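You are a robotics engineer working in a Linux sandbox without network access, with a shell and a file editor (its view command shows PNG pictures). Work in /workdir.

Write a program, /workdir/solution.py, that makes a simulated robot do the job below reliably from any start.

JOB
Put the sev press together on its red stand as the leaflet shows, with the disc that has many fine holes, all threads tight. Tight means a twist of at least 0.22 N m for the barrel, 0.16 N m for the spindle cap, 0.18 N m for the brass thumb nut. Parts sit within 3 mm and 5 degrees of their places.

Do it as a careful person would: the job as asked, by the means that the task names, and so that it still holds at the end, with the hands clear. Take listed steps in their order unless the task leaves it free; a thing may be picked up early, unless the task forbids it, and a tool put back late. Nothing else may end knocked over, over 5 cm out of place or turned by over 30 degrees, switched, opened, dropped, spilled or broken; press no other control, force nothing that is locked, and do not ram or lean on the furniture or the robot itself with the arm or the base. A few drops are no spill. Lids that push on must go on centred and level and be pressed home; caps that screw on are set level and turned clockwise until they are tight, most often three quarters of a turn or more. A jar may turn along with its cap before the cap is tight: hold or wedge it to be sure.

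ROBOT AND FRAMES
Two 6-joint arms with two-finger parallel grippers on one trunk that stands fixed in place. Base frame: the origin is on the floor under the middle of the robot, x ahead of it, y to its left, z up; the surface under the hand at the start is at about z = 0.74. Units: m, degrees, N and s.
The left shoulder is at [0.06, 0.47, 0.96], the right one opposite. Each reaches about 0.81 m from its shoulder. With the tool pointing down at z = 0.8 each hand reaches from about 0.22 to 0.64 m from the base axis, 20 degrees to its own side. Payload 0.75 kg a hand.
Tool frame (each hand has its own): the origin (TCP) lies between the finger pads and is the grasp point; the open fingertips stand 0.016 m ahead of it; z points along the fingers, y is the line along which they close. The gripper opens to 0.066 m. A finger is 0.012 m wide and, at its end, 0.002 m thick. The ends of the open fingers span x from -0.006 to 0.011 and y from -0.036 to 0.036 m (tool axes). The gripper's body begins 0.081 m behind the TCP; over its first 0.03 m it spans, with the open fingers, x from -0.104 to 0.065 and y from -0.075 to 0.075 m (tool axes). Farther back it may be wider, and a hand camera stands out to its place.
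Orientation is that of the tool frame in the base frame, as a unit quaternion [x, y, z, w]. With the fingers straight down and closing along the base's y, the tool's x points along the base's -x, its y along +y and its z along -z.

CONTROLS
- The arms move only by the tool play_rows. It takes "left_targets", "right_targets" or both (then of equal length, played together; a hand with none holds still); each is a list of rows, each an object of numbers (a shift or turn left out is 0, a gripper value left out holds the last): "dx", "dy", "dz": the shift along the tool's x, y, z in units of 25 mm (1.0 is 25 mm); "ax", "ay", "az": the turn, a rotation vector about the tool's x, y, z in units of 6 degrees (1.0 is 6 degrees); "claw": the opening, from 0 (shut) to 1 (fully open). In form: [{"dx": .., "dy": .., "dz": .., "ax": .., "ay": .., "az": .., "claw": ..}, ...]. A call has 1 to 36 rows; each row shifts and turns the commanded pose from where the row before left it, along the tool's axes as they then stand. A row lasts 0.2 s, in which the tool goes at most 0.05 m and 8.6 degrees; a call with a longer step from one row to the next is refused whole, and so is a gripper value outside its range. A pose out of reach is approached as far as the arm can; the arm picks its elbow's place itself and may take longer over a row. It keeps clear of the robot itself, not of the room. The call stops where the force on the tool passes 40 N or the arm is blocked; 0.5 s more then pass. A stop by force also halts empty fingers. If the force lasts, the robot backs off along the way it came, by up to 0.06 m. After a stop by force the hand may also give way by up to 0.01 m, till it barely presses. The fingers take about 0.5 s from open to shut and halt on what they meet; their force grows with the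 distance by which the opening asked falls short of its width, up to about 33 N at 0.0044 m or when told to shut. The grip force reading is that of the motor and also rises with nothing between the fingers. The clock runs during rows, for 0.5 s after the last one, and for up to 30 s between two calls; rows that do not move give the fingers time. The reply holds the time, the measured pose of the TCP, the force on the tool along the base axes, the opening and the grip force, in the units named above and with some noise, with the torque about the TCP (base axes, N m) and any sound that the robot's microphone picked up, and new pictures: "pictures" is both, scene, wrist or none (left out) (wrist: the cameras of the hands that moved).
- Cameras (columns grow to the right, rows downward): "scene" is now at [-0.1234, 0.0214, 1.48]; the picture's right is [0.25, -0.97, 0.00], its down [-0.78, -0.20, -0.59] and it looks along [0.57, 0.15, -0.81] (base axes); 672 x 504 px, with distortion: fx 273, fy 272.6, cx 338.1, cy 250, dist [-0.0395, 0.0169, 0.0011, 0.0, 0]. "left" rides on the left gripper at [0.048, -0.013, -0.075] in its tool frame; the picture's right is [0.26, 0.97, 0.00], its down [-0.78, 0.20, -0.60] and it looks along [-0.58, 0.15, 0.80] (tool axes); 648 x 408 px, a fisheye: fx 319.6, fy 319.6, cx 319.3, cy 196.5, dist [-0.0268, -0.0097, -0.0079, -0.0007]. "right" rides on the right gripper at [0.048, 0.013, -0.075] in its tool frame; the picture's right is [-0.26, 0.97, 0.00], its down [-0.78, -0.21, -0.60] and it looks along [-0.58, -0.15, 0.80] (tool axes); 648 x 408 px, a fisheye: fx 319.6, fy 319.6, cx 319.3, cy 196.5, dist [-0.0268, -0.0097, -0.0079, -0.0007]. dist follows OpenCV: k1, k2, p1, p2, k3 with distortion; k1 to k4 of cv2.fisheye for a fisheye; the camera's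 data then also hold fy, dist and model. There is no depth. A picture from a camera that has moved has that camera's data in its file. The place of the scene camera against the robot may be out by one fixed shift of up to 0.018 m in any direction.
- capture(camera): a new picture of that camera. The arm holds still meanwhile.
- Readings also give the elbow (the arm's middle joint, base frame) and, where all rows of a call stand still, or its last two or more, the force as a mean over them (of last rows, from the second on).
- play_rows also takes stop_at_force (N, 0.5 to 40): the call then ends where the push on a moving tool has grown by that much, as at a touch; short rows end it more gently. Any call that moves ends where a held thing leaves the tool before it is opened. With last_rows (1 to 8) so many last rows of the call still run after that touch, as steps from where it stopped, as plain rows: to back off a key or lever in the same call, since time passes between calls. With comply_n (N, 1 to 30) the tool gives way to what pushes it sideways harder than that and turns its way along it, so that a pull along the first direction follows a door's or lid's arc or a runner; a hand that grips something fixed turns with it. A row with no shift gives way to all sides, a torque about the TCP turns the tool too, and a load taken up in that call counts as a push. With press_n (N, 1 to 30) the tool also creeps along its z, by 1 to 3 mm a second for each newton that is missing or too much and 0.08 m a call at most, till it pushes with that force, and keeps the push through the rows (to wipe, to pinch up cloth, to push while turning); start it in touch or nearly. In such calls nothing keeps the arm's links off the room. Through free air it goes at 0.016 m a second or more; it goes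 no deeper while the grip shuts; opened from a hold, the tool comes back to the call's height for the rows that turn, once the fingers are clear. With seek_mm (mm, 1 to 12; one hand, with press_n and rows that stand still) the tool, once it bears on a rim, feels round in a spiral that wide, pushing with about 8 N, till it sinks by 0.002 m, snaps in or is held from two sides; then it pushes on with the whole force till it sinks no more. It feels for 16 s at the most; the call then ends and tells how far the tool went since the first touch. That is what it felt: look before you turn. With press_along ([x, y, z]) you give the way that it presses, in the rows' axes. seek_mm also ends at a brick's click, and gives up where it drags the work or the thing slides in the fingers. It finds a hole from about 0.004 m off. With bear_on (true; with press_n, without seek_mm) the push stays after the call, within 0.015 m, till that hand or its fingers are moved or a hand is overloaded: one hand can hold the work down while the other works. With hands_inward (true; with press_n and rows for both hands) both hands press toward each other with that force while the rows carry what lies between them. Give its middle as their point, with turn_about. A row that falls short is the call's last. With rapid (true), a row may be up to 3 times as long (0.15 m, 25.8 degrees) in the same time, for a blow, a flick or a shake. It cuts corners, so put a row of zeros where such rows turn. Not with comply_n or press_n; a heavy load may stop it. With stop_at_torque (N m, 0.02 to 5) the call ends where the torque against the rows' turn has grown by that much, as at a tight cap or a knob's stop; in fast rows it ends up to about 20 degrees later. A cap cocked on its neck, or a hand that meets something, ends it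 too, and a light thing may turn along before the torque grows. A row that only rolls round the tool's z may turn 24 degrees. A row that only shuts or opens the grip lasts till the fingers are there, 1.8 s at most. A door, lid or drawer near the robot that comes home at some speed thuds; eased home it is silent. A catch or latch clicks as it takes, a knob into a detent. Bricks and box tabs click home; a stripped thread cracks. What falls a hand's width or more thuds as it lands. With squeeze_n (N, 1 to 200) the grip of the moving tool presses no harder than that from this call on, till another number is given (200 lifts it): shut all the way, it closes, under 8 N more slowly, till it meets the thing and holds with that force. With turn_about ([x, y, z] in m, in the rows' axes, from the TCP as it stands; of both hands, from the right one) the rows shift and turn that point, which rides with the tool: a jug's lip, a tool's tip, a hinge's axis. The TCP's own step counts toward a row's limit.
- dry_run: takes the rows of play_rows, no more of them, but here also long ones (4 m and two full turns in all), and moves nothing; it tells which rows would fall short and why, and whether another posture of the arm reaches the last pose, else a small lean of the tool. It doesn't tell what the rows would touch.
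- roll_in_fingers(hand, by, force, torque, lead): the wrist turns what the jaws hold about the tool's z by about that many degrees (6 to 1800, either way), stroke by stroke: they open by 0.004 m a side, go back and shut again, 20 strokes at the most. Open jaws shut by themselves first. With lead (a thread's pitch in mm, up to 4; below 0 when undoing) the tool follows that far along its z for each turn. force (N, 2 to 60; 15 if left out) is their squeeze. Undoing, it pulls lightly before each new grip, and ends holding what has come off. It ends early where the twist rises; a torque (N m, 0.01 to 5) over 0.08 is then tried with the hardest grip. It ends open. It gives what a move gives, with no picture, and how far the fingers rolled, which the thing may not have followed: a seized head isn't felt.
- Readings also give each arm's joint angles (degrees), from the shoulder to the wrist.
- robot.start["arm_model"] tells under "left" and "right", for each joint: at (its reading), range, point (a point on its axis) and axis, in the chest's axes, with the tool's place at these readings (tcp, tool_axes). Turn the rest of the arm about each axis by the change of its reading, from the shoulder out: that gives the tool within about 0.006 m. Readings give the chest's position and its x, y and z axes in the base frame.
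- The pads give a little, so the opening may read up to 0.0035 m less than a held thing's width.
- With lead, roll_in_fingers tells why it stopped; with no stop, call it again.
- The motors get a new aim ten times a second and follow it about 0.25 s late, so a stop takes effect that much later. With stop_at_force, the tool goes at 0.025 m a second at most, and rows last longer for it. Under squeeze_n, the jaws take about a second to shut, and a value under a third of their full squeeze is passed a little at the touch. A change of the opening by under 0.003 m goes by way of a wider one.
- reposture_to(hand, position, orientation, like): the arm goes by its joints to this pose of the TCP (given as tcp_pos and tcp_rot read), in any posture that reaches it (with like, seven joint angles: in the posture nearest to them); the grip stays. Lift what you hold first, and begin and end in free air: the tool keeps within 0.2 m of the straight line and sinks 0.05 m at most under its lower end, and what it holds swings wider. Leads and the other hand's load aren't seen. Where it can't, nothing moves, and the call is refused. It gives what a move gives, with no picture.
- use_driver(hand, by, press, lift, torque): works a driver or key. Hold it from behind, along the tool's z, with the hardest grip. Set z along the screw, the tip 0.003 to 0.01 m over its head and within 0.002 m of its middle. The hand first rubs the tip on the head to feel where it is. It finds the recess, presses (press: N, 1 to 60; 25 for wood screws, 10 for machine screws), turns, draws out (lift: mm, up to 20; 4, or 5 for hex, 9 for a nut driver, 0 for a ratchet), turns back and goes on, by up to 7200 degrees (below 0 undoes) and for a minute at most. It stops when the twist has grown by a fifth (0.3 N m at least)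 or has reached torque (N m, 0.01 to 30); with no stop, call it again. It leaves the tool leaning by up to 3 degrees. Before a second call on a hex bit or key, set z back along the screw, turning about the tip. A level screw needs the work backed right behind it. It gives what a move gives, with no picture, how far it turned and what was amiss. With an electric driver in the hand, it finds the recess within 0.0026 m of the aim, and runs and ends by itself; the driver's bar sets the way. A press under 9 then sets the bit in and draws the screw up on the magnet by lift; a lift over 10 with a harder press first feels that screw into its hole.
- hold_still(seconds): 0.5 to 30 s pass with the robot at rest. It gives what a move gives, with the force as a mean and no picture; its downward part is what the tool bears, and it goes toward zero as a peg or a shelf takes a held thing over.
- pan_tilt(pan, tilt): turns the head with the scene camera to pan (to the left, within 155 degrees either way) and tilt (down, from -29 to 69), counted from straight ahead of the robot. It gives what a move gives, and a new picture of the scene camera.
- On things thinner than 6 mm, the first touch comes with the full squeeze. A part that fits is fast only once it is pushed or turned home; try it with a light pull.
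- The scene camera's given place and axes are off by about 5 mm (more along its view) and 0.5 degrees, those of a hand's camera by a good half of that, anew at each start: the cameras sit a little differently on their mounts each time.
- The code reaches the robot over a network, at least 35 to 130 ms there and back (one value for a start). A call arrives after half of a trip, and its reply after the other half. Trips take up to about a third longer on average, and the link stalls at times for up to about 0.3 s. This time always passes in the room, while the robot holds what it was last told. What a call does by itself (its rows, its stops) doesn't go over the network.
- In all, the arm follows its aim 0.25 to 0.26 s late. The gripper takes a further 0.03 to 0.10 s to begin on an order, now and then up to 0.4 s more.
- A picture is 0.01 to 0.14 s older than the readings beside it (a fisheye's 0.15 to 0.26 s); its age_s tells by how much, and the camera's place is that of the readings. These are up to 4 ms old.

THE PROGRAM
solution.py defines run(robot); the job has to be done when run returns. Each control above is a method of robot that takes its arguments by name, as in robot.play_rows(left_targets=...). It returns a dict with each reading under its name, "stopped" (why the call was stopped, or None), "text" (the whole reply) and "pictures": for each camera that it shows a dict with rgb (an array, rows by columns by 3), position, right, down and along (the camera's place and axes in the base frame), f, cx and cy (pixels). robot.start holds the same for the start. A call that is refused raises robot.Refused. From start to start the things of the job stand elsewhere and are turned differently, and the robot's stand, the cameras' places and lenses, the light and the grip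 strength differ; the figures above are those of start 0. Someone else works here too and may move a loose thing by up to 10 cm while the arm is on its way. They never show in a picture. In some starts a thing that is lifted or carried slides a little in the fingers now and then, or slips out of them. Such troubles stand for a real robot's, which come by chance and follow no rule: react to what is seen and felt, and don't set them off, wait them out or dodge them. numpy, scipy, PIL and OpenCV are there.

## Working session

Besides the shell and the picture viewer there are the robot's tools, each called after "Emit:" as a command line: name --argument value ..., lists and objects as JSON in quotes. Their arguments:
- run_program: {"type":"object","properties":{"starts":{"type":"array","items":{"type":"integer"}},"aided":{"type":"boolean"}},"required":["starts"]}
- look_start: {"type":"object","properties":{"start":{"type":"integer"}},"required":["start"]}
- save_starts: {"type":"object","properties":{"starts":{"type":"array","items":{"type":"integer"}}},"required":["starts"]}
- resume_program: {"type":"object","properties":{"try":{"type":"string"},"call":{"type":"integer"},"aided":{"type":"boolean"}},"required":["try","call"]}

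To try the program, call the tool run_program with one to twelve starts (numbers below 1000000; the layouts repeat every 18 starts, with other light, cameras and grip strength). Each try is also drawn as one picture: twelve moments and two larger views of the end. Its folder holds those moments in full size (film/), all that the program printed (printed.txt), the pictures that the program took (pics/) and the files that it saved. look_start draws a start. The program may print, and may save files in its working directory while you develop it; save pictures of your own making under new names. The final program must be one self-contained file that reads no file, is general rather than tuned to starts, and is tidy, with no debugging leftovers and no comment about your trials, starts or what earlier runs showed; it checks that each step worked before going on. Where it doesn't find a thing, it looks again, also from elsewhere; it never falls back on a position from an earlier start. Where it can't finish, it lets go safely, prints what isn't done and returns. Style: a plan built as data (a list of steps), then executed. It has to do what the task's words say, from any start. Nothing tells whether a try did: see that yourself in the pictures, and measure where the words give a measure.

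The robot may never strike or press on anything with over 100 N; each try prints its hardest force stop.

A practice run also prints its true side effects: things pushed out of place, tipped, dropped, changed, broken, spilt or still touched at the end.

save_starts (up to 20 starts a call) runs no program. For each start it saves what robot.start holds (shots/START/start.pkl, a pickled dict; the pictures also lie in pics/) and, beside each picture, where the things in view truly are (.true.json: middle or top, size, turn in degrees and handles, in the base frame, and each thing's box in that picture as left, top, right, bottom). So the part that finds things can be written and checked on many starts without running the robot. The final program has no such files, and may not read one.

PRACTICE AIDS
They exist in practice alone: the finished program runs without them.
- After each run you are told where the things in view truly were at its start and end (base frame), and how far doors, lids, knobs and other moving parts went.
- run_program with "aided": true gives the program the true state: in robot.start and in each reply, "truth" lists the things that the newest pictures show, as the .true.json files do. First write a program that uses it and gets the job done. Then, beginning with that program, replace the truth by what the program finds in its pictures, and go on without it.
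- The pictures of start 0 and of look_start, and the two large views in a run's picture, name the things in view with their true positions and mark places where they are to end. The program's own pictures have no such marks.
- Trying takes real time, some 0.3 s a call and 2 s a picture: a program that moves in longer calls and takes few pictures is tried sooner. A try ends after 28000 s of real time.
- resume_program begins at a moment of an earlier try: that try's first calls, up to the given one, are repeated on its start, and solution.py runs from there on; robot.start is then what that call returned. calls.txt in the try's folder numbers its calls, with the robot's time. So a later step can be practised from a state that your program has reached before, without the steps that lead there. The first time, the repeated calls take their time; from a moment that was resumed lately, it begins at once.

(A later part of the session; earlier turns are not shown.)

```bash
cd /workdir && cat src/6_handling.py
```

```text
# ---------------------------------------------------------------- picking up and setting down

PINCH = shift(0.0028, 0, 0.0126)
TIP = shift(0.004, 0, 0.0156)
TOUCH = 12.0
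TILTS = range(-40, 41, 10)


@dataclass
class Grip:
    """A way to take a part: its pose in the hand, the kind of that hold, and the openings."""
    arm: Arm
    name: str
    hold: np.ndarray
    kind: tuple
    width: float
    opening: float
    effort: float

    def tool(self, pose):
        return pose @ inv(self.hold)


def stretch(arm, tools):
    """For one pose of the tool or many: 0 while the arm is at ease, 1 at the end of its reach."""
    share = norm((tools @ np.r_[arm.chain.wrist, 1])[..., :3] - arm.chain.shoulder, axis=-1) / arm.chain.length
    return np.maximum(0, (share - 0.86) / (0.978 - 0.86)) ** 2


def pinches(name, pose):
    """The point, the directions of shutting and the width for taking the part as it lies."""
    part, axis = PARTS[name], pose[:3, 2]
    point = moved(pose, np.array(part.pinch) * MM)
    if lean(pose) > 25:
        point[2] = max(point[2], moved(pose, corners(name))[:, 2].min() + 9 * MM)
    if 25 < lean(pose) < 155 and part.thick:
        return middle(name, pose) + (part.width / 2 - 6) * MM * Z, [axis, -axis], part.thick * MM
    if 25 < lean(pose) < 155:
        return point, [np.cross(axis, Z), np.cross(Z, axis)], part.width * MM
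    return point, [(pose @ turn(Z, yaw))[:3, 1] for yaw in part.closings or range(0, 360, 15)], part.width * MM


def holds(name, pose, tilts, cants=(0,)):
    """The kind and the hold of each way to take the part as it lies.

    The hand tilts about the line of shutting and cants across it. Holds of one kind serve alike at the press.
    """
    point, directions, width = pinches(name, pose)
    for (index, across), tilt, cant in product(enumerate(directions), tilts, cants):
        level = turn(Z, heading(across) - 90) @ turn(X, 90 - angle(across, Z) + cant)
        tool = shift(*point) @ level @ turn(Y, tilt) @ DOWN @ inv(PINCH)
        depth = moved(pose, corners(name))[:, 2].min() - moved(tool, hand_points(round(width / MM)))[:-len(PALM_POINTS), 2].min()
        tool = shift(z=np.clip(depth + 0.4 * MM, 0, 4 * MM)) @ tool
        yield (tilt, index * (PARTS[name].alike == 360)), inv(tool) @ pose


def tallness(name):
    """How far the hand must draw back to be clear of the part."""
    return 0.045 + extent(name)[1][2] - PARTS[name].pinch[2] * MM


class Handler(Finder):
    """Picks parts up and sets them down."""

    def effort(self, arm, tool, opening, name):
        """How awkward it is to have the hand at this pose round the part, and to draw it back from there."""
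        if stretch(arm, tool) > 1 or not arm.can_lift(tool, PARTS[name].mass):
            return np.inf
        postures = [arm.chain.posture(tool @ shift(z=-back)) for back in (0, 0.03)]
        if any(joints is None or self.room(arm, joints, opening, [name]) < 0 for joints in postures):
            return np.inf
        beside_press = self.distance(moved(tool, PALM_POINTS), self.mounted, 0.03)
        if beside_press < 8 * MM:
            return np.inf
        cramped = max(0, 1 - self.room(arm, postures[0], opening + 6 * MM, [name]) / (3 * MM)) + 0.03 / beside_press - 1
        return stretch(arm, tool) + cramped + 0.4 * (postures[0][5] / np.pi) ** 2 + (lean(tool @ DOWN) / 45) ** 2

    def grips(self, arm, name, pose, tilts=TILTS, cants=(0,)):
        """The possible grips of the part at this pose, the easiest first."""
        width, found = pinches(name, pose)[2], []
        for kind, hold in holds(name, pose, tilts, cants):
            tool, palm = pose @ inv(hold), moved(inv(hold), PALM_POINTS)
            above = tool @ shift(z=-tallness(name))
            if (min(solid.distance(palm).min() for solid in SHAPES[name]) > 10 * MM
                    and stretch(arm, above) < 0.95 and arm.chain.posture(above) is not None):
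                for margin in (14, 9, 6):
                    opening = min(OPEN, width + margin * MM)
                    effort = self.effort(arm, tool, opening, name) + (14 - margin) / 10
                    if effort < np.inf:
                        found.append(Grip(arm, name, hold, kind, width, opening, effort))
                        break
        return sorted(found, key=lambda grip: grip.effort)

    def pick(self, grip):
        arm, name = grip.arm, grip.name
        self.hover(grip)
        self.confirm(name, arm.look())
        arm.slide(grip.tool(self.places[name]) @ shift(z=-min(0.035, tallness(name) - 0.03)), rest=2)
        self.confirm(name, arm.look())
        self.take(grip)
        arm.slide(shift(z=0.03) @ arm.pose(), rest=2)
        self.check_load(arm)

    def hover(self, grip):
        self.park(self.other(grip.arm))
        self.travel(grip.arm, grip.tool(self.places[grip.name]) @ shift(z=-tallness(grip.name)))

    def take(self, grip):
        arm, name = grip.arm, grip.name
        tool = grip.tool(self.places[name])
        arm.grip(grip.opening)
        arm.settle(tool @ shift(z=-norm(between(arm.pose(), tool)[:3])), 1.2 * MM, 3)
        tool = shift(z=-1.5 * MM * (name == "disc")) @ tool
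        left = self.advance(arm, tool, -tool[:3, 2], (16, 9, 4, 1))
        if left > 6 or left > 4 and arm.push() > TOUCH:
            raise Trouble(f"the fingers met something before they were round the {name}")
        if arm.push() < TOUCH:
            arm.settle(tool, 0.8 * MM, 3)
        self.shut_on(arm, name, grip.width, grip.hold)

    def shut_on(self, arm, name, width, hold):
        """Shuts the fingers, which centre the part and square it up to the hold that was meant."""
        arm.grip(0)
        if abs(arm.reading("width") + MM - width) > 3.5 * MM:
            arm.grip(width + 12 * MM)
            raise Trouble(f"the fingers missed the {name}")
        arm.load, arm.width = name, arm.reading("width")
        arm.hold = nudged(hold, between(hold, inv(arm.pose()) @ self.places.pop(name)) * (1, 0, 1, 0, 1, 0))

    def advance(self, arm, tool, back, distances):
        """Nears the pose from the side that back points to, by way of the distances (mm), till the hand touches.

        Returns the distance that is left.
        """
        def left():
            return between(tool, arm.pose())[:3] @ back / MM

        for distance in distances:
            if distance < left() + 1:
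                move = arm.slide if left() - distance > 8 else arm.creep
                if move(shift(*(back * distance * MM)) @ tool) or arm.push() > TOUCH:
                    break
        return left()

    def withdraw(self, arm, distance):
        arm.slide(arm.pose() @ shift(z=-distance))
        arm.grip(OPEN)

    def feel_load(self, arm):
        """Tells by the opening whether the part has slipped: right out, or to where the fingers caught it again."""
        name = arm.load
        if name and arm.reading("width") < arm.width - 4 * MM:
            arm.load, arm.width, pose = None, arm.reading("width"), arm.pose() @ arm.hold
            if arm.width > 3 * MM:
                sunk = [shift(z=-depth) @ pose for depth in np.arange(0, extent(name)[1][2], 3 * MM)]
                found = search([arm.look()], SHAPES[name], sunk, 6 * MM, 2 * MM, LOOSE)
                arm.load, arm.hold = name, inv(arm.pose()) @ found.pose
                raise Trouble(f"the {name} slid far in the fingers")
            spot = middle(name, pose)
            self.places[name] = shift(*spot[:2], self.floors(spot[None])[0])
            raise Trouble(f"the {name} slipped out of the fingers")

    def check_load(self, arm):
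        """Sees whether the part is still in the fingers, and how it sits there."""
        self.feel_load(arm)
        view, shape = arm.look(), SHAPES[arm.load]
        place, view.place = view.place, arm.mount
        others = [(other, inv(arm.pose()) @ at) for other, at in self.around(arm.load, arm.pose() @ arm.hold)]

        def fitted(start, leeway, reaches):
            return sighting([view], shape, fit([view], shape, start, leeway, reaches, others), others)

        found = steady = fitted(arm.hold, np.r_[1.2 * MM, 0.6 * MM, 0.3 * MM, 0.1 * DEG, 0.1 * DEG, 2 * DEG], WIDE[2:])
        down, droop = -arm.pose()[2, :3], 8 if arm.load == "pan" else 0.1
        for slide in (0, 3 * MM, 6 * MM):
            leeway = np.r_[0.5 * MM, 0.3 * MM, 3 * MM, 0.1 * DEG, droop * DEG, 0.5 * DEG]
            slid = fitted(shift(*slide * down) @ arm.hold, leeway, WIDE)
            sunk = between(arm.hold, slid.pose)[:3] @ down
            if sunk > MM and slid.share > max(found.share, steady.share + 0.12) and slid.seen > steady.seen:
                found = slid
        arm.hold, view.place, view.riders[-1] = found.pose, place, (shape, inv(arm.mount) @ found.pose)
        if found.share < PARTS[arm.load].shows - 0.25:
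            raise Trouble(f"the {arm.load} sits askew in the fingers")
        return view

    def release(self, arm, gap=14 * MM):
        self.places[arm.load], arm.load = arm.pose() @ arm.hold, None
        arm.grip(arm.reading("width") + gap)

    def before_stand(self, points):
        """How far the points are from the place that the pan needs on its way in."""
        return norm((points - moved(self.places["stand"], -0.13 * Y))[..., :2], axis=-1)

    def free_spots(self, name):
        """Level places among the things on the table, each with a cost for being hemmed in."""
        feet = np.vstack([moved(pose, corners(other))[:, :2] for other, pose in self.places.items()])
        spots = np.array(list(product(np.arange(0.24, 0.56, 0.015), np.arange(-0.21, 0.6, 0.015), [1])))
        spots = spots[(spots @ ConvexHull(feet).equations.T).max(1) < -10 * MM]
        if "pan" not in (name, *self.mounted):
            spots = spots[self.before_stand(spots) > 0.12]
        spots[:, 2] = self.floors(spots)
        loose = PARTS.keys() & self.places.keys() - {name}
        for spot in spots[spots[:, 2] < TABLE + 5 * MM]:
            column = spot + np.outer((0.02, 0.1, 0.2), Z)
            if self.clearance(spot[None] + 0.025 * Z, [name]) > 0.023:
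                yield spot, 0.05 / self.distance(column, loose, 0.09) + 0.2 / self.distance(column, ["stand", *self.mounted], 0.15)

    def fits_at(self, name, goal):
        outline = moved(goal, part_points(name))
        wider = np.vstack([outline + (x, y, 3 * MM) for x, y in product((-0.009, 0.009), repeat=2)])
        rims = [moved(pose, SHAPES[other][0].edges(Z, 4 * MM)[0]) for other, pose in self.places.items() if "tray" in other]
        rims = [moved(inv(goal), rim[rim[:, 2] > TABLE + 5 * MM]) for rim in rims]
        return (self.clearance(wider, [name]) > 2 * MM
                and all(solid.distance(rim).min() > 8 * MM for rim in rims for solid in SHAPES[name]))

    def layings(self, grip, pose, spots):
        """Poses, with their costs, in which the gripped part could be laid down, as nearly upright as it gets."""
        name, tool = grip.name, grip.tool(pose)
        kinds, next_holds = zip(*holds(name, np.eye(4), TILTS))
        next_tools, next_tilts = inv(np.array(next_holds)), np.abs(kinds)[:, 0]
        axis = np.cross(pose[:3, 2], Z) + 1e-9 * X if lean(pose) < 155 else -np.copysign(1, grip.kind[0]) * tool[:3, 1]
        for rest in [0] + [rest for rest in (15, 30, 50, 70, 90) if rest < lean(pose) - 35]:
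            tipped = frame((turn(axis / norm(axis), lean(pose) - rest) @ pose)[:3, :3], 0)
            tipped = shift(*-middle(name, tipped)[:2], -moved(tipped, corners(name))[:, 2].min()) @ tipped
            drop = max(0, MM - moved(grip.tool(tipped), hand_points(round(grip.opening / MM) + 4))[:, 2].min())
            if drop < 4 * MM:
                for (spot, hemmed), yaw in product(spots, range(0, 360, 30)):
                    goal = shift(*spot + drop * Z) @ turn(Z, yaw) @ tipped
                    tool = grip.tool(goal)
                    away = wrapped(heading(tool[:3, 1]) - 90 - heading(spot - grip.arm.chain.shoulder))
                    cost = np.min(stretch(self.worker, goal @ next_tools) + next_tilts / 12) + stretch(grip.arm, tool)
                    yield cost + hemmed + grip.effort + rest / 8 + drop / (4 * MM) + 0.4 * (away / 180) ** 2, grip, goal
                return

    def can_lay(self, grip, goal):
        arm, above = grip.arm, shift(z=0.04) @ grip.tool(goal)
        return (stretch(arm, above) < 0.9 and arm.chain.posture(above) is not None and self.fits_at(grip.name, goal)
                and self.effort(arm, grip.tool(goal), grip.opening + 4 * MM, grip.name) < np.inf)

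    def best_laying(self, grips, pose):
        """The grip and the resting pose that leave the part upright and best within the working arm's reach."""
        spots = list(self.free_spots(grips[0].name)) if grips else []
        offers = sorted((offer for grip in grips for offer in self.layings(grip, pose, spots)), key=lambda offer: offer[0])
        tried = []
        for cost, grip, goal in offers:
            if all(norm(between(goal, other) / slack(40, 40, 40, 40)) > 1 for *_, other in tried) and self.can_lay(grip, goal):
                next_grips = self.grips(self.worker, grip.name, goal, (-40, -20, -10, 0, 10, 20, 40))
                effort = min([one.effort for one in next_grips] + [9 * (lean(goal) < 1)])
                tried.append((cost + 2 * effort, grip, goal))
                if effort < 0.8 or len(tried) == 8:
                    break
        if not tried:
            raise Trouble("a part lies where no hand can move it from")
        return min(tried, key=lambda offer: offer[0])[1:]

    def lay_down(self, arm, goal):
        name = arm.load
        self.travel(arm, shift(z=0.03) @ goal @ inv(arm.hold))
        with suppress(Trouble):
            self.check_load(arm)
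        if arm.load:
            self.advance(arm, goal @ inv(arm.hold), Z, (12, 5, 2, 0, -1.5))
            self.release(arm)
            self.places[name] = goal
        self.withdraw(arm, tallness(name))

    def move_nearer(self, name):
        """Stands the part up, if it has fallen, and lays it where the working hand can take it well."""
        easiest = {}
        for cants in ((0,), (-15, 15)):
            for arm in self.arms if not easiest else []:
                for grip in self.grips(arm, name, self.places[name], (-46, *TILTS, 46), cants):
                    easiest.setdefault((arm, grip.kind, round(grip.hold[0, 2]), round(grip.hold[1, 2])), grip)
        grip, goal = self.best_laying(list(easiest.values()), self.places[name])
        self.pick(grip)
        self.lay_down(grip.arm, goal)

    def fetch(self, name, effort_at_press):
        """Gets the part into a hand that reaches the press with it, in a grip that suits its place there."""
        kinds = dict(holds(name, np.eye(4), TILTS))
        for self.worker in self.arms:
            later = {kind: effort_at_press(hold) for kind, hold in kinds.items()}
            if min(later.values()) < np.inf:
                break
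        else:
            raise Trouble(f"no hand gets the {name} to its place")
        for bearable in (1.6, 3.5, 9, 9):
            self.locate(name)
            grips = self.grips(self.worker, name, self.places[name]) if lean(self.places[name]) < 20 else []
            grip = min(grips, key=lambda one: one.effort + later[one.kind], default=None)
            if grip and grip.effort + later[grip.kind] < min(later.values()) + bearable:
                self.pick(grip)
                return self.worker
            self.move_nearer(name)
        raise Trouble(f"the {name} can't be taken so that it goes into the press")

    def let_go(self, arm):
        """After a trouble: lays down what the hand holds, and clears the hand."""
        with suppress(Trouble):
            self.feel_load(arm)
        if arm.load and arm.load not in self.turned:
            grip = Grip(arm, arm.load, arm.hold, (0, 0), arm.width, min(OPEN, arm.width + 12 * MM), 0)
            try:
                self.lay_down(arm, self.best_laying([grip], arm.pose() @ arm.hold)[1])
            except Trouble:
                self.feel_load(arm)
                self.advance(arm, arm.pose(), Z, range(-5, -300, -5) if arm.load else ())
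        if arm.load:
            self.release(arm)
            self.withdraw(arm, 0.1)
        elif self.room(arm, arm.joints()) < 0.03:
            self.withdraw(arm, 0.05)
        else:
            arm.grip(OPEN)
```

```bash
cd /workdir && cat src/7_mounting.py src/8_plan.py
```

```text
# ---------------------------------------------------------------- mounting

THREAD = 6 * MM  # how far each of the three threads runs
FELT = 0.08      # N m from which the hand feels that something resists its turning
KEY_PLAY = 12    # degrees that the handle turns to either side on its square


class Fitter(Handler):
    """Mounts the parts on the stand."""

    def seat(self, step, yaw=0.0):
        return self.places["stand"] @ shift(z=step.seat * MM) @ turn(Z, yaw)

    def offset(self, step):
        """The pose of the step's part relative to its seat."""
        return inv(self.seat(step)) @ self.places.get(step.part, np.eye(4))

    # ---- the pan

    def way_in(self, step, hold):
        """The effort of the easiest way for the pan to slide in, and the poses along it, relative to its seat."""
        arm, offers = self.worker, [(np.inf, [])]
        for side, yaw, height in product((0, -35, 35), (0, -30, 30, -60, 60, -85, 85), (12, 20)):
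            way = [shift(side * MM * out ** 2, -y * MM, height * MM) @ turn(Z, yaw * out)
                   for y, out in ((106, 1), (85, 0.9), (60, 0.65), (30, 0.3), (5, 0))]
            poses = [self.seat(step) @ pose for pose in [shift(z=0.07) @ way[0], *way]]
            free = self.clearance(np.vstack([moved(pose, part_points("pan")) for pose in poses]), ["pan", "stand"])
            if free > 6 * MM and all(stretch(arm, pose @ inv(hold)) < 0.9 for pose in poses):
                cost = abs(side) / 100 + abs(yaw) / 100 + height / 40 + 0.012 / free
                if cost < min(offer[0] for offer in offers):
                    offers.append((cost + max(self.effort(arm, pose @ inv(hold), 0.02, "pan") for pose in poses), way))
        return min(offers, key=lambda offer: offer[0])

    def slide_in(self, step):
        if norm(self.offset(step)[:3, 3]) < 0.02:
            self.take_again(step)
        else:
            self.carry_in(step)
        arm = self.worker
        for height in (5, 1.2):
            arm.settle(self.seat(step) @ shift(z=height * MM) @ inv(arm.hold), 0.6 * MM)
        self.feel_load(arm)
        self.release(arm)
        self.withdraw(arm, 0.06)

    def take_again(self, step):
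        """Takes a part that lies almost in its place."""
        if self.measure(step).share < LIKELY:
            self.locate(step.part)
            raise Trouble(f"the {step.part} was not where it was left")
        self.take_easiest([grip for arm in self.arms for grip in self.grips(arm, step.part, self.places[step.part])])

    def take_easiest(self, grips):
        grip = min(grips, key=lambda one: one.effort, default=None)
        if not grip or grip.effort == np.inf:
            raise Trouble("no hand gets at the part")
        self.worker = grip.arm
        self.hover(grip)
        self.take(grip)

    def put_right(self, step):
        if not self.inspect(step):
            self.slide_in(step)

    def carry_in(self, step):
        for name in ("barrel", "piston", "cap"):
            if name in self.places and self.before_stand(self.places[name][:3, 3]) < 0.09:
                self.locate(name)
                self.move_nearer(name)
        arm = self.fetch("pan", lambda hold: self.way_in(step, hold)[0])
        way = self.way_in(step, arm.hold)[1]
        if not way:
            raise Trouble("the pan has no way in")

        def tool(pose):
            return self.seat(step) @ pose @ inv(arm.hold)

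        self.approach(step, lambda: tool(shift(z=0.065) @ way[0]))
        passed = []
        try:
            for pose in way:
                passed.append(arm.pose())
                if arm.slide(tool(pose), 0.008, rest=2):
                    raise Trouble("the pan is stuck on its way in")
                if self.align(step, widely=pose is way[0]) > 8 * MM:
                    raise Trouble("the stand has been moved")
        except Trouble:
            for pose in reversed(passed):
                arm.slide(pose)
            raise

    # ---- parts that come from above

    def align(self, step, widely=True):
        """One look at the load and the press together; returns how far the press was off."""
        return self.find_press([self.check_load(self.worker)], (step.seat + step.entry) * MM, widely=widely)

    def approach(self, step, tool):
        """Carries the part to the pose that the function gives, and follows the press if it has been moved."""
        for _ in range(3):
            self.travel(self.worker, tool())
            if self.align(step) < 8 * MM:
                return
        raise Trouble("the press doesn't stay in its place")

    def from_above(self, step, hold, yaws):
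        """The effort and the turn with which a part in this hold is best brought to its seat."""
        offers = []
        for yaw in yaws:
            tool = shift(z=(step.entry + 5) * MM) @ self.seat(step, yaw) @ inv(hold)
            if stretch(self.worker, shift(z=0.025) @ tool) < 0.9:
                offers.append((self.effort(self.worker, tool, PARTS[step.part].width * MM, step.part), yaw))
        return min(offers, default=(np.inf, 0))

    def bring_over(self, step, choose):
        """Fetches the part and holds it just over its entry, turned as the function chooses; returns that turn."""
        arm = self.fetch(step.part, lambda hold: choose(hold)[0])
        effort, yaw = choose(arm.hold)[:2]
        if effort == np.inf:
            raise Trouble(f"the {step.part} sits badly in the fingers")

        def tool(height):
            return shift(z=(step.entry + height) * MM) @ self.seat(step, yaw) @ inv(arm.hold)

        self.approach(step, lambda: tool(25))
        arm.slide(tool(9), rest=2)
        if self.align(step) > 4 * MM:
            arm.slide(tool(9), rest=2)
            self.align(step)
        arm.settle(tool(4), 0.5 * MM)
        return yaw

    def touch_down(self, step, yaw, home, deepest=-6, twists=(0,)):
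        """Lowers the part, and tries round about where it catches, till it is within home (mm) of its seat."""
        arm = self.worker
        around = [radius * turn(Z, bearing)[:2, 0]
                  for radius, apart in ((0, 360), (1.1, 72), (2.2, 45)) for bearing in range(0, 360, apart)]
        for offset, twist in sorted(product(around, twists), key=lambda guess: norm([*guess[0], guess[1] / 14]))[:24]:
            tool = shift(*offset * MM) @ self.seat(step, yaw + twist) @ inv(arm.hold)
            height = between(tool, arm.pose())[2] / MM + 2.5 * (arm.push() > TOUCH)
            arm.settle(shift(z=height * MM) @ tool, 0.5 * MM, 5)
            if self.advance(arm, tool, Z, [*np.arange(height - 1.8, deepest, -1.8), deepest]) < home:
                self.feel_load(arm)
                return
        arm.slide(shift(z=0.04) @ arm.pose())
        raise Trouble(f"the {step.part} doesn't go in")

    def lay_in(self, step):
        yaw = self.bring_over(step, lambda hold: self.from_above(step, hold, range(0, 360, 60)))
        self.touch_down(step, yaw, 3)
        self.release(self.worker)
        self.withdraw(self.worker, 0.04)

    def key_on(self, step):
        views = self.close_views(self.seat(step)[:3, 3], 25, 0.12, self.left)
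        spindle = SHAPES["cap"][2:]
        for view in views:
            view.place = self.places["cap"] @ inv(fit([view], spindle, self.places["cap"], slack(3, 1, 0.01, 0.01))) @ view.place
        self.places["cap"] = best_turn(views, SHAPES["cap"], SQUARE, self.places["cap"], range(0, 90, 2))
        square = wrapped(heading((inv(self.places["stand"]) @ self.places["cap"])[:3, 0]), 90)
        yaw = self.bring_over(step, lambda hold: self.from_above(step, hold, square + np.arange(0, 360, 90)))
        self.touch_down(step, yaw, 3.5, twists=(0, -14, 14, -32, 32))
        self.release(self.worker)
        self.withdraw(self.worker, 0.04)

    def square_up(self, step):
        """Takes the handle by one end, turns it till it bears on the square, and back to the middle of its play."""
        name, arm, grips = step.part, self.worker, []
        if not self.inspect(step):
            raise Trouble(f"the {name} is not on its square")
        for (kind, hold), end in product(holds(name, self.places[name], TILTS), (-1, 1)):
            grip = Grip(arm, name, hold @ shift(end * 44 * MM), kind, 19 * MM, 35 * MM, 0)
            tools = [grip.tool(spun(self.places[name], yaw * KEY_PLAY)) for yaw in (-2, 1)]
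            grip.effort = sum(self.effort(arm, tool @ shift(z=-back), grip.opening, name)
                              for tool, back in product(tools, (0, 0.025)))
            grips.append(grip)
        self.take_easiest(grips)
        self.turned[name] = 0
        goal = self.held_yaw(step)
        for _ in range(2 * KEY_PLAY):
            if self.nudge_round(1.3) > 1.5 * FELT and self.nudge_round(0.2) > 1.5 * FELT:
                goal = self.held_yaw(step) + KEY_PLAY
                break
        for share in (0.4, 0.7, 1):
            self.nudge_round(share * wrapped(self.held_yaw(step) - goal))
        self.release(arm)
        self.withdraw(arm, 0.05)

    def drop_in(self, step):
        """Lets go of a part in a hole that is too narrow for the fingers to follow it to the bottom."""
        arm = self.worker
        yaw = self.bring_over(step, lambda hold: self.from_above(step, hold, range(0, 360, 20)))
        tool = self.seat(step, yaw) @ inv(arm.hold)
        hand = moved(tool, hand_points(round(arm.width / MM) + 5))
        heights = takewhile(lambda height: self.clearance(hand + height * MM * Z) > 1.5 * MM, np.arange(step.entry + 9, 0, -0.5))
        lowest = min(heights, default=step.entry + 9)
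        inside = max(lowest, step.entry - 10)
        self.touch_down(step, yaw, inside + 4, inside)
        self.advance(arm, shift(z=between(arm.pose(), tool)[2]) @ arm.pose(), Z, np.arange(lowest, inside, 4)[::-1])
        self.feel_load(arm)
        self.release(arm, 5 * MM)
        arm.slide(shift(z=0.04) @ arm.pose(), 0.008)
        arm.grip(OPEN)

    def drop_flat(self, step):
        """Drops the disc in; if it is wedged aslant in the ring, presses its high edge down with the fingertips."""
        arm, offset = self.worker, self.offset(step)
        if norm(offset[:3, 3]) > 0.01 or lean(offset) < 10:
            self.drop_in(step)
            return
        edge = moved(self.places[step.part], 0.023 * Y)
        tools = [shift(*edge) @ turn(Z, yaw) @ turn(Y, tilt) @ DOWN @ inv(TIP)
                 for yaw, tilt in product(range(0, 360, 30), TILTS)]
        tool = min(tools, key=lambda one: self.effort(arm, shift(z=0.01) @ one, MM, step.part))
        self.travel(arm, shift(z=0.04) @ tool)
        arm.grip(0)
        arm.settle(shift(z=0.01) @ tool, 0.6 * MM)
        self.advance(arm, tool, Z, range(6, -int(0.4 * lean(offset)), -2))
        arm.slide(shift(z=0.04) @ arm.pose())
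        arm.grip(OPEN)

    # ---- threads

    def stroke(self, step, hold):
        """The effort, first turn and length of the longest clockwise stroke that the arm can give a part in this hold."""
        arm, runs, last = self.worker, [[]], None
        for yaw in range(720, 0, -15):
            tool = shift(z=step.entry * MM) @ self.seat(step, yaw) @ inv(hold)
            joints = arm.chain.posture(tool) if stretch(arm, shift(z=0.025) @ tool) < 0.85 else None
            if joints is not None and self.room(arm, joints, OPEN, [step.part, "stand", *self.mounted]) < 15 * MM:
                joints = None
            if joints is None or last is None or np.abs(joints - last).max() > 40 * DEG:
                runs.append([])
            runs[-1].append(yaw)
            last = joints
        run = max(runs, key=len)
        length = min(run[0] - run[-1], 300 / (1 + lean(hold @ DOWN) / 18))
        return (450 / length if length > 50 else np.inf), (run[0] + run[-1] + length) / 2, length

    def screw_on(self, step):
        """Starts the part on its thread, then takes it anew in the best grip for turning, and tightens it."""
        name = step.part
        if name not in self.turned:
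            self.touch_down(step, self.bring_over(step, lambda hold: self.stroke(step, hold)), step.entry / 2 + 3.3)
            self.turned[name] = 0
            self.run_down(step, self.stroke(step, self.worker.hold)[2])
            self.release(self.worker)
            self.withdraw(self.worker, tallness(name))
        arm = self.worker
        hold = min(dict(holds(name, np.eye(4), TILTS)).values(), key=lambda one: self.stroke(step, one)[0])
        tool = self.on_thread(step, self.stroke(step, hold)[1]) @ inv(hold)
        self.travel(arm, arm.chain.within_reach(tool @ shift(z=-tallness(name))))
        arm.slide(tool @ shift(z=-0.025))
        arm.settle(tool @ shift(z=-0.025), MM)
        arm.slide(tool, 0.005, rest=2)
        self.tighten(step, hold)
        self.withdraw(arm, tallness(name))

    def on_thread(self, step, yaw):
        """Where the part is by the turns that it has had."""
        return shift(z=THREAD * max(0, 1 - self.turned[step.part] / (step.turns * 360))) @ self.seat(step, yaw)

    def regrip(self, step, yaw, hold):
        """Centres the open hand on the part that sits on its thread, and shuts it."""
        arm, name = self.worker, step.part
        self.find_press([arm.look()], (step.seat + PARTS[name].pinch[2]) * MM,
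                        [(SHAPES[name], self.on_thread(step, yaw))], widely=False)
        self.places[name] = self.on_thread(step, yaw)
        arm.settle(self.places[name] @ inv(hold), 0.6 * MM, 6)
        self.shut_on(arm, name, PARTS[name].width * MM, hold)

    def tighten(self, step, hold):
        """Turns the part, grip by grip, till it has borne more than its twist in two grips, and by enough in all.

        What is enough shrinks from grip to grip, since weak fingers slip at little more than that twist.
        """
        arm, name = self.worker, step.part
        _, first, length = self.stroke(step, hold)
        begun, torque, surplus = self.turned[name], 0, []
        while self.turned[name] < (step.turns + 3) * 360 and len(surplus) < 18:
            used = self.turned[name] - begun
            if used > length - 30:
                arm.trace([self.on_thread(step, first - part) @ inv(hold)
                           for part in np.linspace(used, 0, int(used / 8) + 2)], rest=2)
                begun, used = self.turned[name], 0
            self.regrip(step, first - used, hold)
            torque = self.run_down(step, length - used, torque > FELT)
            self.release(arm)
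            surplus += [max(0, torque - step.twist)] if torque > FELT else []
            if np.count_nonzero(surplus) > 1 and sum(surplus) > 0.22 - 0.012 * len(surplus):
                return
        raise Trouble(f"the {name} doesn't get tight")

    def held_yaw(self, step):
        return heading((inv(self.seat(step)) @ self.worker.pose() @ self.worker.hold)[:3, 0])

    def run_down(self, step, length, resists=False):
        """One clockwise stroke, by small steps near the thread's end; returns the torque that the part bore."""
        arm, name, torque = self.worker, step.part, 0
        end = self.turned[name] + length
        while torque < FELT and not self.squeezed_out():
            free, yaw = step.turns * 360 - 60 - self.turned[name], self.held_yaw(step)
            if end - self.turned[name] < (8 if free > 10 else 30):
                break
            if (resists or self.twist(step, min(np.clip(free, 10, 60), end - self.turned[name]))
                    or arm.torque() > (step.twist if free > 10 else FELT)):
                torque, resists = self.wind_up(step.twist + 0.14), False
            self.turned[name] += wrapped(yaw - self.held_yaw(step))
        return torque

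    def squeezed_out(self):
        """True if the part has rolled to the edge of the pads."""
        return self.worker.reading("width") < self.worker.width - 1.5 * MM

    def twist(self, step, by):
        """Turns the held part clockwise about the axis of the press; tells whether a torque stopped the hand."""
        arm, yaw = self.worker, self.held_yaw(step)
        height = between(self.seat(step), arm.pose() @ arm.hold)[2] + np.clip((arm.push() - 7) / 6, -0.7, 0.7) * MM
        height = np.clip(height, *between(self.seat(step), self.on_thread(step, 0))[2] + np.array([-2, 0.5]) * MM)
        stopped = arm.trace([shift(z=height) @ self.seat(step, yaw - part) @ inv(arm.hold)
                             for part in np.linspace(0, by, int(by / 5) + 2)[1:]], stop_at_torque=0.25)
        self.feel_load(arm)
        return stopped

    def nudge_round(self, degrees):
        """Moves the aim a little clockwise about the held part's axis; returns the torque."""
        arm = self.worker
        arm.play(rows_between(np.eye(4), arm.hold @ turn(Z, -degrees) @ inv(arm.hold)) + [{"dx": 0.0}] * 2)
        self.feel_load(arm)
        return arm.torque()

    def wind_up(self, enough):
        """Turns the held part on till the torque is enough or has stopped growing; returns what it has twice borne."""
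        torques = [self.nudge_round(1), self.nudge_round(0.3)]
        while sorted(torques)[-2] < enough and len(torques) - np.argmax(torques) < 5 and not self.squeezed_out():
            torques.append(self.nudge_round(np.clip((enough - torques[-1]) / 0.04, 0.3, 1.8)))
        return sorted(torques)[-2]

    # ---- checking

    def measure(self, step):
        """Looks at the press from two sides and finds the part against it."""
        name, shape = step.part, SHAPES[step.part]
        yaw = heading(self.offset(step)[:3, 0])
        target = moved(self.seat(step, yaw), np.array(PARTS[name].pinch) * MM)
        views = self.close_views(target, step.slant, 0.19, self.left)
        self.find_press(views, target[2] - TABLE, [(shape, self.seat(step, yaw))])
        seat = self.seat(step, yaw)
        press = self.press(seat)
        for view in views:
            view.place = seat @ inv(fit([view], press, seat, slack(1, 1, 0.3, 0.3), others=[(shape, seat)])) @ view.place
        if name == "piston":  # down in the barrel, only its stem shows plainly
            press, shape = press + shape[:1], shape[1:]
        others, yaws = [(press, seat)], range(-24, 25, 4) if name == "handle" else [0]
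        seated = search(views, shape, [spun(seat, yaw) for yaw in yaws], 0, MM, LEVEL, others=others)
        loose = sighting(views, shape, fit(views, shape, seat, LOOSE, WIDE, others), others)
        found = loose if loose.share > seated.share + 0.15 else seated
        if name == "disc":  # brass in brass, it shows better by its holes than by its edge
            plane = plane_of_holes(views, seat)
            found = Sighting(plane, MANY / LIKELY, holes(views, plane))
        self.places[name] = found.pose if found.share > LIKELY else seat
        return found

    def inspect(self, step):
        """True if the part is seen to sit in its place."""
        found = self.measure(step)
        seat = self.seat(step, 0 if step.part == "pan" else heading(self.offset(step)[:3, 0]))
        up = shift(z=PARTS[step.part].pinch[2] * MM)
        error = between(seat @ up, found.pose @ up)
        sits = found.share > LIKELY and norm(error[:3] * (1, 1, 0.6)) < step.play * MM and norm(error[3:]) < 4 * DEG
        if sits and step.part != "pan":
            self.places[step.part] = seat
        return sits

    def fell_into_place(self, step):
        """After a trouble near the press: looks whether the part is there, and tells whether it needs nothing more."""
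        if norm(self.offset(step)[:2, 3]) > 0.06 or step.part == "pan":
            return False
        if step.turns and self.measure(step).share < LIKELY:
            self.turned.pop(step.part, None)
        return not step.turns and self.inspect(step)

    def carry_out(self, step):
        """Does the step and checks it, beginning anew after any trouble."""
        self.mounted = [name for name in self.mounted if name != step.part]
        for attempt in range(8):
            try:
                for arm in self.arms if attempt else []:
                    self.let_go(arm)
                if attempt or not self.mounted:
                    self.locate_press()
                if not (attempt and self.fell_into_place(step)):
                    step.mount(self, step)
                    if not self.inspect(step):
                        raise Trouble(f"the {step.part} doesn't sit right")
                self.mounted.append(step.part)
                return
            except (Trouble, self.robot.Refused) as trouble:
                print(f"Trouble: {trouble}; trying again.")
        raise Trouble(f"the {step.part} could not be mounted")

    def get_ready(self):
        for _ in range(3):
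            with suppress(Trouble):
                self.find_furnishings()
                if self.calibrate():
                    self.survey()
                    return
        raise Trouble("the stand can't be made out")

# ---------------------------------------------------------------- the plan

@dataclass(frozen=True)
class Step:
    """One picture of the leaflet, or a last touch."""
    part: str
    mount: Callable
    seat: float        # mm from the stand's foot to the part's foot
    entry: float = 0   # mm over its seat at which the part begins to go in
    play: float = 2.7  # mm by which it may be seen off its seat
    slant: float = 35  # degrees from the vertical at which it is looked at afterwards
    turns: float = 0   # of its thread
    twist: float = 0   # N m that make it tight


PLAN = [
    Step("pan", Fitter.slide_in, seat=8, play=1.8),
    Step("ring", Fitter.lay_in, seat=66, entry=6),
    Step("disc", Fitter.drop_flat, seat=70, entry=14, slant=20),
    Step("barrel", Fitter.screw_on, seat=72, entry=10, turns=3, twist=0.22),
    Step("piston", Fitter.drop_in, seat=72, entry=88, slant=8),
    Step("cap", Fitter.screw_on, seat=149, entry=11, turns=3, twist=0.16),
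    Step("handle", Fitter.key_on, seat=215.8, entry=17),
    Step("nut", Fitter.screw_on, seat=227, entry=9, turns=6, twist=0.18),
    Step("handle", Fitter.square_up, seat=215.8),
    Step("pan", Fitter.put_right, seat=8),
]


def run(robot):
    fitter = Fitter(robot)
    try:
        fitter.get_ready()
        for step in PLAN:
            fitter.carry_out(step)
        print("The sev press is put together.")
    except (Trouble, robot.Refused) as trouble:
        missing = dict.fromkeys(step.part for step in PLAN if step.part not in fitter.mounted)
        print(f"Giving up: {trouble}. Not mounted: {', '.join(missing)}.")
    for arm in fitter.arms:
        with suppress(Trouble, robot.Refused):
            fitter.let_go(arm)
            fitter.park(arm)
```

```bash
cd /workdir && cat src/1_shapes.py | sed -n 1,240p
```

```text
"""Puts the sev press together on its red stand, in the order of the leaflet.

Things are found by fitting the edges of their known shapes to the pictures.
Poses are 4 x 4 matrices; shapes are written in millimetres, all else is in metres.
"""
from collections.abc import Callable
from contextlib import suppress
from dataclasses import dataclass
from functools import lru_cache
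from itertools import cycle, product, takewhile

import cv2
import numpy as np
from numpy.linalg import inv, norm
from scipy.spatial import ConvexHull
from scipy.spatial.transform import Rotation

MM = 0.001
DEG = np.pi / 180
TABLE = 0.74
X, Y, Z = np.eye(3)


# ---------------------------------------------------------------- poses

def frame(rotation, position):
    pose = np.eye(4)
    pose[:3, :3], pose[:3, 3] = rotation, position
    return pose


def shift(x=0.0, y=0.0, z=0.0):
    return frame(np.eye(3), (x, y, z))


def turn(axis, degrees):
    return frame(cv2.Rodrigues(axis * (degrees * DEG))[0], 0)


def nudged(pose, step):
    """The pose shifted by step[:3] and turned about its own origin by the rotation vector step[3:]."""
    return frame(cv2.Rodrigues(step[3:])[0] @ pose[:3, :3], pose[:3, 3] + step[:3])


def spun(pose, degrees):
    """The pose turned about the plumb line through its origin."""
    return nudged(pose, np.r_[0, 0, 0, Z * degrees * DEG])


def between(a, b):
    """The step that nudges pose a into pose b."""
    return np.r_[b[:3, 3] - a[:3, 3], Rotation.from_matrix(b[:3, :3] @ a[:3, :3].T).as_rotvec()]


def moved(pose, points):
    return points @ pose[:3, :3].T + pose[:3, 3]


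def angle(a, b):
    return np.arctan2(norm(np.cross(a, b)), np.dot(a, b)) / DEG


def heading(vector):
    return np.arctan2(vector[1], vector[0]) / DEG


def lean(pose):
    return angle(pose[:3, 2], Z)


def on_table(pose):
    return shift(*pose[:2, 3], TABLE) @ turn(Z, heading(pose[:3, 0]))


def wrapped(degrees, period=360):
    return (degrees + period / 2) % period - period / 2


def ramp(value, low, high):
    return np.clip((value - low) / (high - low), 0, 1)


DOWN = turn(Y, 180)


# ---------------------------------------------------------------- shapes

class Solid:
    """A convex body of one stuff, perhaps with a convex hole."""

    def __init__(self, stuff, corners, hole=None):
        self.stuff = stuff
        self.hole = Solid(None, hole) if hole else None
        self.corners = np.array(corners, float) * MM
        hull = ConvexHull(self.corners)
        self.planes = hull.equations[np.unique(hull.equations.round(5), axis=0, return_index=True)[1]]
        face, corner = np.nonzero(hull.neighbors > np.arange(len(hull.simplices))[:, None])
        sides = np.stack([hull.equations[face], hull.equations[hull.neighbors[face, corner]]], 1)
        ends = np.stack([hull.simplices[face, (corner + k) % 3] for k in (1, 2)], 1)
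        bend = (sides[:, 0, :3] * sides[:, 1, :3]).sum(1)
        real = bend < 0.9999
        self.sides, self.ends, self.sharp = sides[real], ends[real], bend[real] < 0.8

    def moved(self, pose):
        return Solid(self.stuff, *((moved(pose, body.corners) / MM).tolist() for body in (self, self.hole) if body))

    def span(self, eye, rays):
        slope = rays @ self.planes[:, :3].T + 1e-15
        reach = -(self.planes[:, :3] @ eye + self.planes[:, 3]) / slope
        return np.where(slope < 0, reach, -np.inf).max(1), np.where(slope > 0, reach, np.inf).min(1)

    def depth(self, eye, rays):
        """How far each ray goes until it meets the body."""
        near, far = self.span(eye, rays)
        if self.hole:
            enters, leaves = self.hole.span(eye, rays)
            near = np.where((enters <= near + 1e-7) & (near < leaves), leaves + 1e-6, near)
        return np.where((near < far) & (near > 0), near, np.inf)

    def distance(self, points):
        outside = (points @ self.planes[:, :3].T + self.planes[:, 3]).max(1)
        if self.hole:
            walls = self.hole.planes[self.hole.planes[:, 2] < 0.99]
            outside = np.maximum(outside, -(points @ walls[:, :3].T + walls[:, 3]).max(1))
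        return outside

    def edges(self, eye, gap):
        """Points about gap apart on the creases and the contour, the piece of edge at each, and whether it is a crease."""
        facing = self.sides[:, :, :3] @ eye + self.sides[:, :, 3] > 0
        shown = self.sharp | ((facing[:, 0] != facing[:, 1]) & (self.stuff is not None))
        ends = self.ends[shown]
        start = self.corners[ends[:, 0]]
        along = self.corners[ends[:, 1]] - start
        count = np.maximum(1, np.round(norm(along, axis=1) / gap)).astype(int)
        edge = np.repeat(np.arange(len(count)), count)
        index = np.arange(count.sum()) - (np.cumsum(count) - count)[edge]
        piece = along[edge] / count[edge, None]
        return start[edge] + piece * (index[:, None] + 0.5), piece, self.sharp[shown][edge]


def lathe(*rings, sides=40, at=(0, 0)):
    """Corners of a turned or many-sided body from (width across flats, height) pairs."""
    around = np.arange(sides) * 2 * np.pi / sides
    scale = 0.5 / np.cos(np.pi / sides)
    return [(at[0] + width * scale * np.cos(a), at[1] + width * scale * np.sin(a), z)
            for width, z in rings for a in around]


def rod(width, low, high, **rest):
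    return lathe((width, low), (width, high), **rest)


def box(length, width, low, high, at=(0, 0)):
    return [(at[0] + x * length, at[1] + y * width, z) for x, y, z in product((-.5, .5), (-.5, .5), (low, high))]


def rounded(length, width, *rings, at=(0, 0)):
    """Corners of a box that has the turned body of the rings at each of its upright edges."""
    return [corner for x, y in product((-.5, .5), repeat=2)
            for corner in lathe(*rings, sides=12, at=(at[0] + x * length, at[1] + y * width))]


def slab(length, width, low, high, radius, at=(0, 0)):
    """Corners of a box with all its edges rounded."""
    cuts = [(2 * radius * np.cos(a) * np.cos(15 * DEG), radius * (1 - np.sin(a))) for a in np.arange(4) * 30 * DEG]
    rings = [(across, z) for across, inset in cuts for z in (low + inset, high - inset)]
    return rounded(length - 2 * radius, width - 2 * radius, *rings, at=at)


def tray(stuff):
    return Solid(stuff, rounded(222, 202, (24, 0), (27, 9.5)), rounded(222, 202, (21, 4), (22, 9.5)))


@lru_cache(maxsize=None)
def fingers(opening_mm):
    blade = [*product((-1, 8.9), (0, 2), [15.6]),
             (23.85, 7.6, -60), (23.85, 35.1, -60), (-28.3, 7.6, -60), (-28.3, 12, -60)]
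    knuckle = [(x, y, z) for x, z, y in rod(13.5, 6, 26, sides=20, at=(23.4, -52.7))]
    root = list(product((-16, 26), (7, 27), (-60, -90)))
    return [Solid(stuff, (np.array(corners) + (0, opening_mm / 2, 0)) * (1, side, 1))
            for side in (-1, 1) for stuff, corners in (("finger", blade), ("finger", knuckle), ("unseen", root))]


DISCS = ("disc", "spare disc", "other spare disc")
SHAPES = {
    "stand": [Solid("red", slab(150, 132, 1.5, 8, 2)), Solid("red", box(144, 80, 60, 66), rod(44, 60, 66)),
              Solid("red", rod(68.5, 66, 72, sides=6), rod(60, 66, 72, sides=6)),
              Solid("red", box(60, 6, 8, 18, at=(0, 55))),
              *(Solid("steel", rod(14, 8, 60, sides=16, at=(x, 0))) for x in (-62, 62))],
    "pan": [Solid("steel", lathe((91, 0), (101, 22)), lathe((89.6, 2.4), (97.6, 22))),
            Solid("dark", box(17.4, 48, 15, 22, at=(0, -74)))],
    "ring": [Solid("brass", rod(58, 4, 16, sides=6), rod(51.5, 4, 16)),
             Solid("brass", rod(58, 0, 4, sides=6), rod(40, 0, 4))],
    **dict.fromkeys(DISCS, [Solid("brass", rod(49, 0, 2))]),
    "barrel": [Solid("brass", rod(49.3, 0, 88), rod(44.5, 0, 88))],
    "piston": [Solid("steel", rod(43.3, 0, 7)), Solid("steel", rod(14, 7, 31.5, sides=20))],
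    "cap": [Solid("brass", lathe((58, 0), (58, 15), (21, 16.6))), Solid("brass", rod(21, 16.6, 27, sides=20)),
            Solid("steel", rod(11, 27, 66.5, sides=16)), Solid("steel", rod(17.8, 66.5, 70, sides=20)),
            Solid("steel", box(7.8, 7.8, 70, 77)), Solid("steel", rod(5, 77, 87, sides=16))],
    "handle": [Solid("brass", box(65.4, 19, 3.2, 10.8), box(9.5, 9.5, 3.2, 10.8)),
               *(Solid("wood", slab(29, 19.5, 0, 14, 4, at=(x, 0))) for x in (-47.3, 47.3))],
    "nut": [Solid("brass", lathe((26, 5), (26, 14), (10, 18), sides=28)),
            Solid("brass", rod(15.4, 0, 5, sides=20), rod(6.6, 0, 5, sides=16)), Solid("dark", rod(6.6, 0.1, 5, sides=16))],
    "leaflet": [Solid("paper", [(x, y, z) for x in (-210, 210) for y, z in ((-96, 0), (40, 265), (-92, 0))])],
    "green tray": [tray("green"), *(Solid("wood", rod(22, 4, 17.5, sides=12, at=(x, -72))) for x in (-78, 0, 78))],
    "grey tray": [tray("grey"), *(Solid("wood", box(8, 40, 4, 16, at=(x, -76))) for x in (-67, -23))],
}
BACK_STOP, PAN_HANDLE, SQUARE = 3, 1, 4  # places of these solids in their shapes


@dataclass(frozen=True)
class Part:
    """How a loose part lies and is handled. Lengths in mm, angles in degrees."""
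    pinch: tuple          # where the fingers take it
    width: float          # how wide it is there
    falls: tuple = ()     # the leans at which it can come to rest when it isn't upright
    closings: tuple = ()  # turns at which the fingers can take it; none if it is round
    alike: int = 0        # turn after which it is the same again; 0 if it is round
    thick: float = 0      # how thick it is, if it is taken by its faces when it stands on edge
    mass: float = 0.1     # kg, at the most
    shows: float = 0.52   # the share of its outline that pictures show at the least


PARTS = {
    **dict.fromkeys(DISCS, Part((0, 0, 2), 49, shows=0.6)),
    "ring": Part((0, 0, 12), 58, (90, 180), tuple(range(0, 360, 60)), 60, 16),
    "barrel": Part((0, 0, 66), 50, (90,), mass=0.26, shows=0.44),
    "cap": Part((0, 0, 9), 58, (110,), mass=0.18),
    "handle": Part((0, 0, 7.5), 19, (90,), (0, 180), 180, 7.6, shows=0.47),
    "pan": Part((0, -66, 17), 17.5, (), (90, 270), 360),
    "piston": Part((0, 0, 26), 14, (121,), shows=0.58),
    "nut": Part((0, 0, 10), 26, (43, 90, 180)),
}
```

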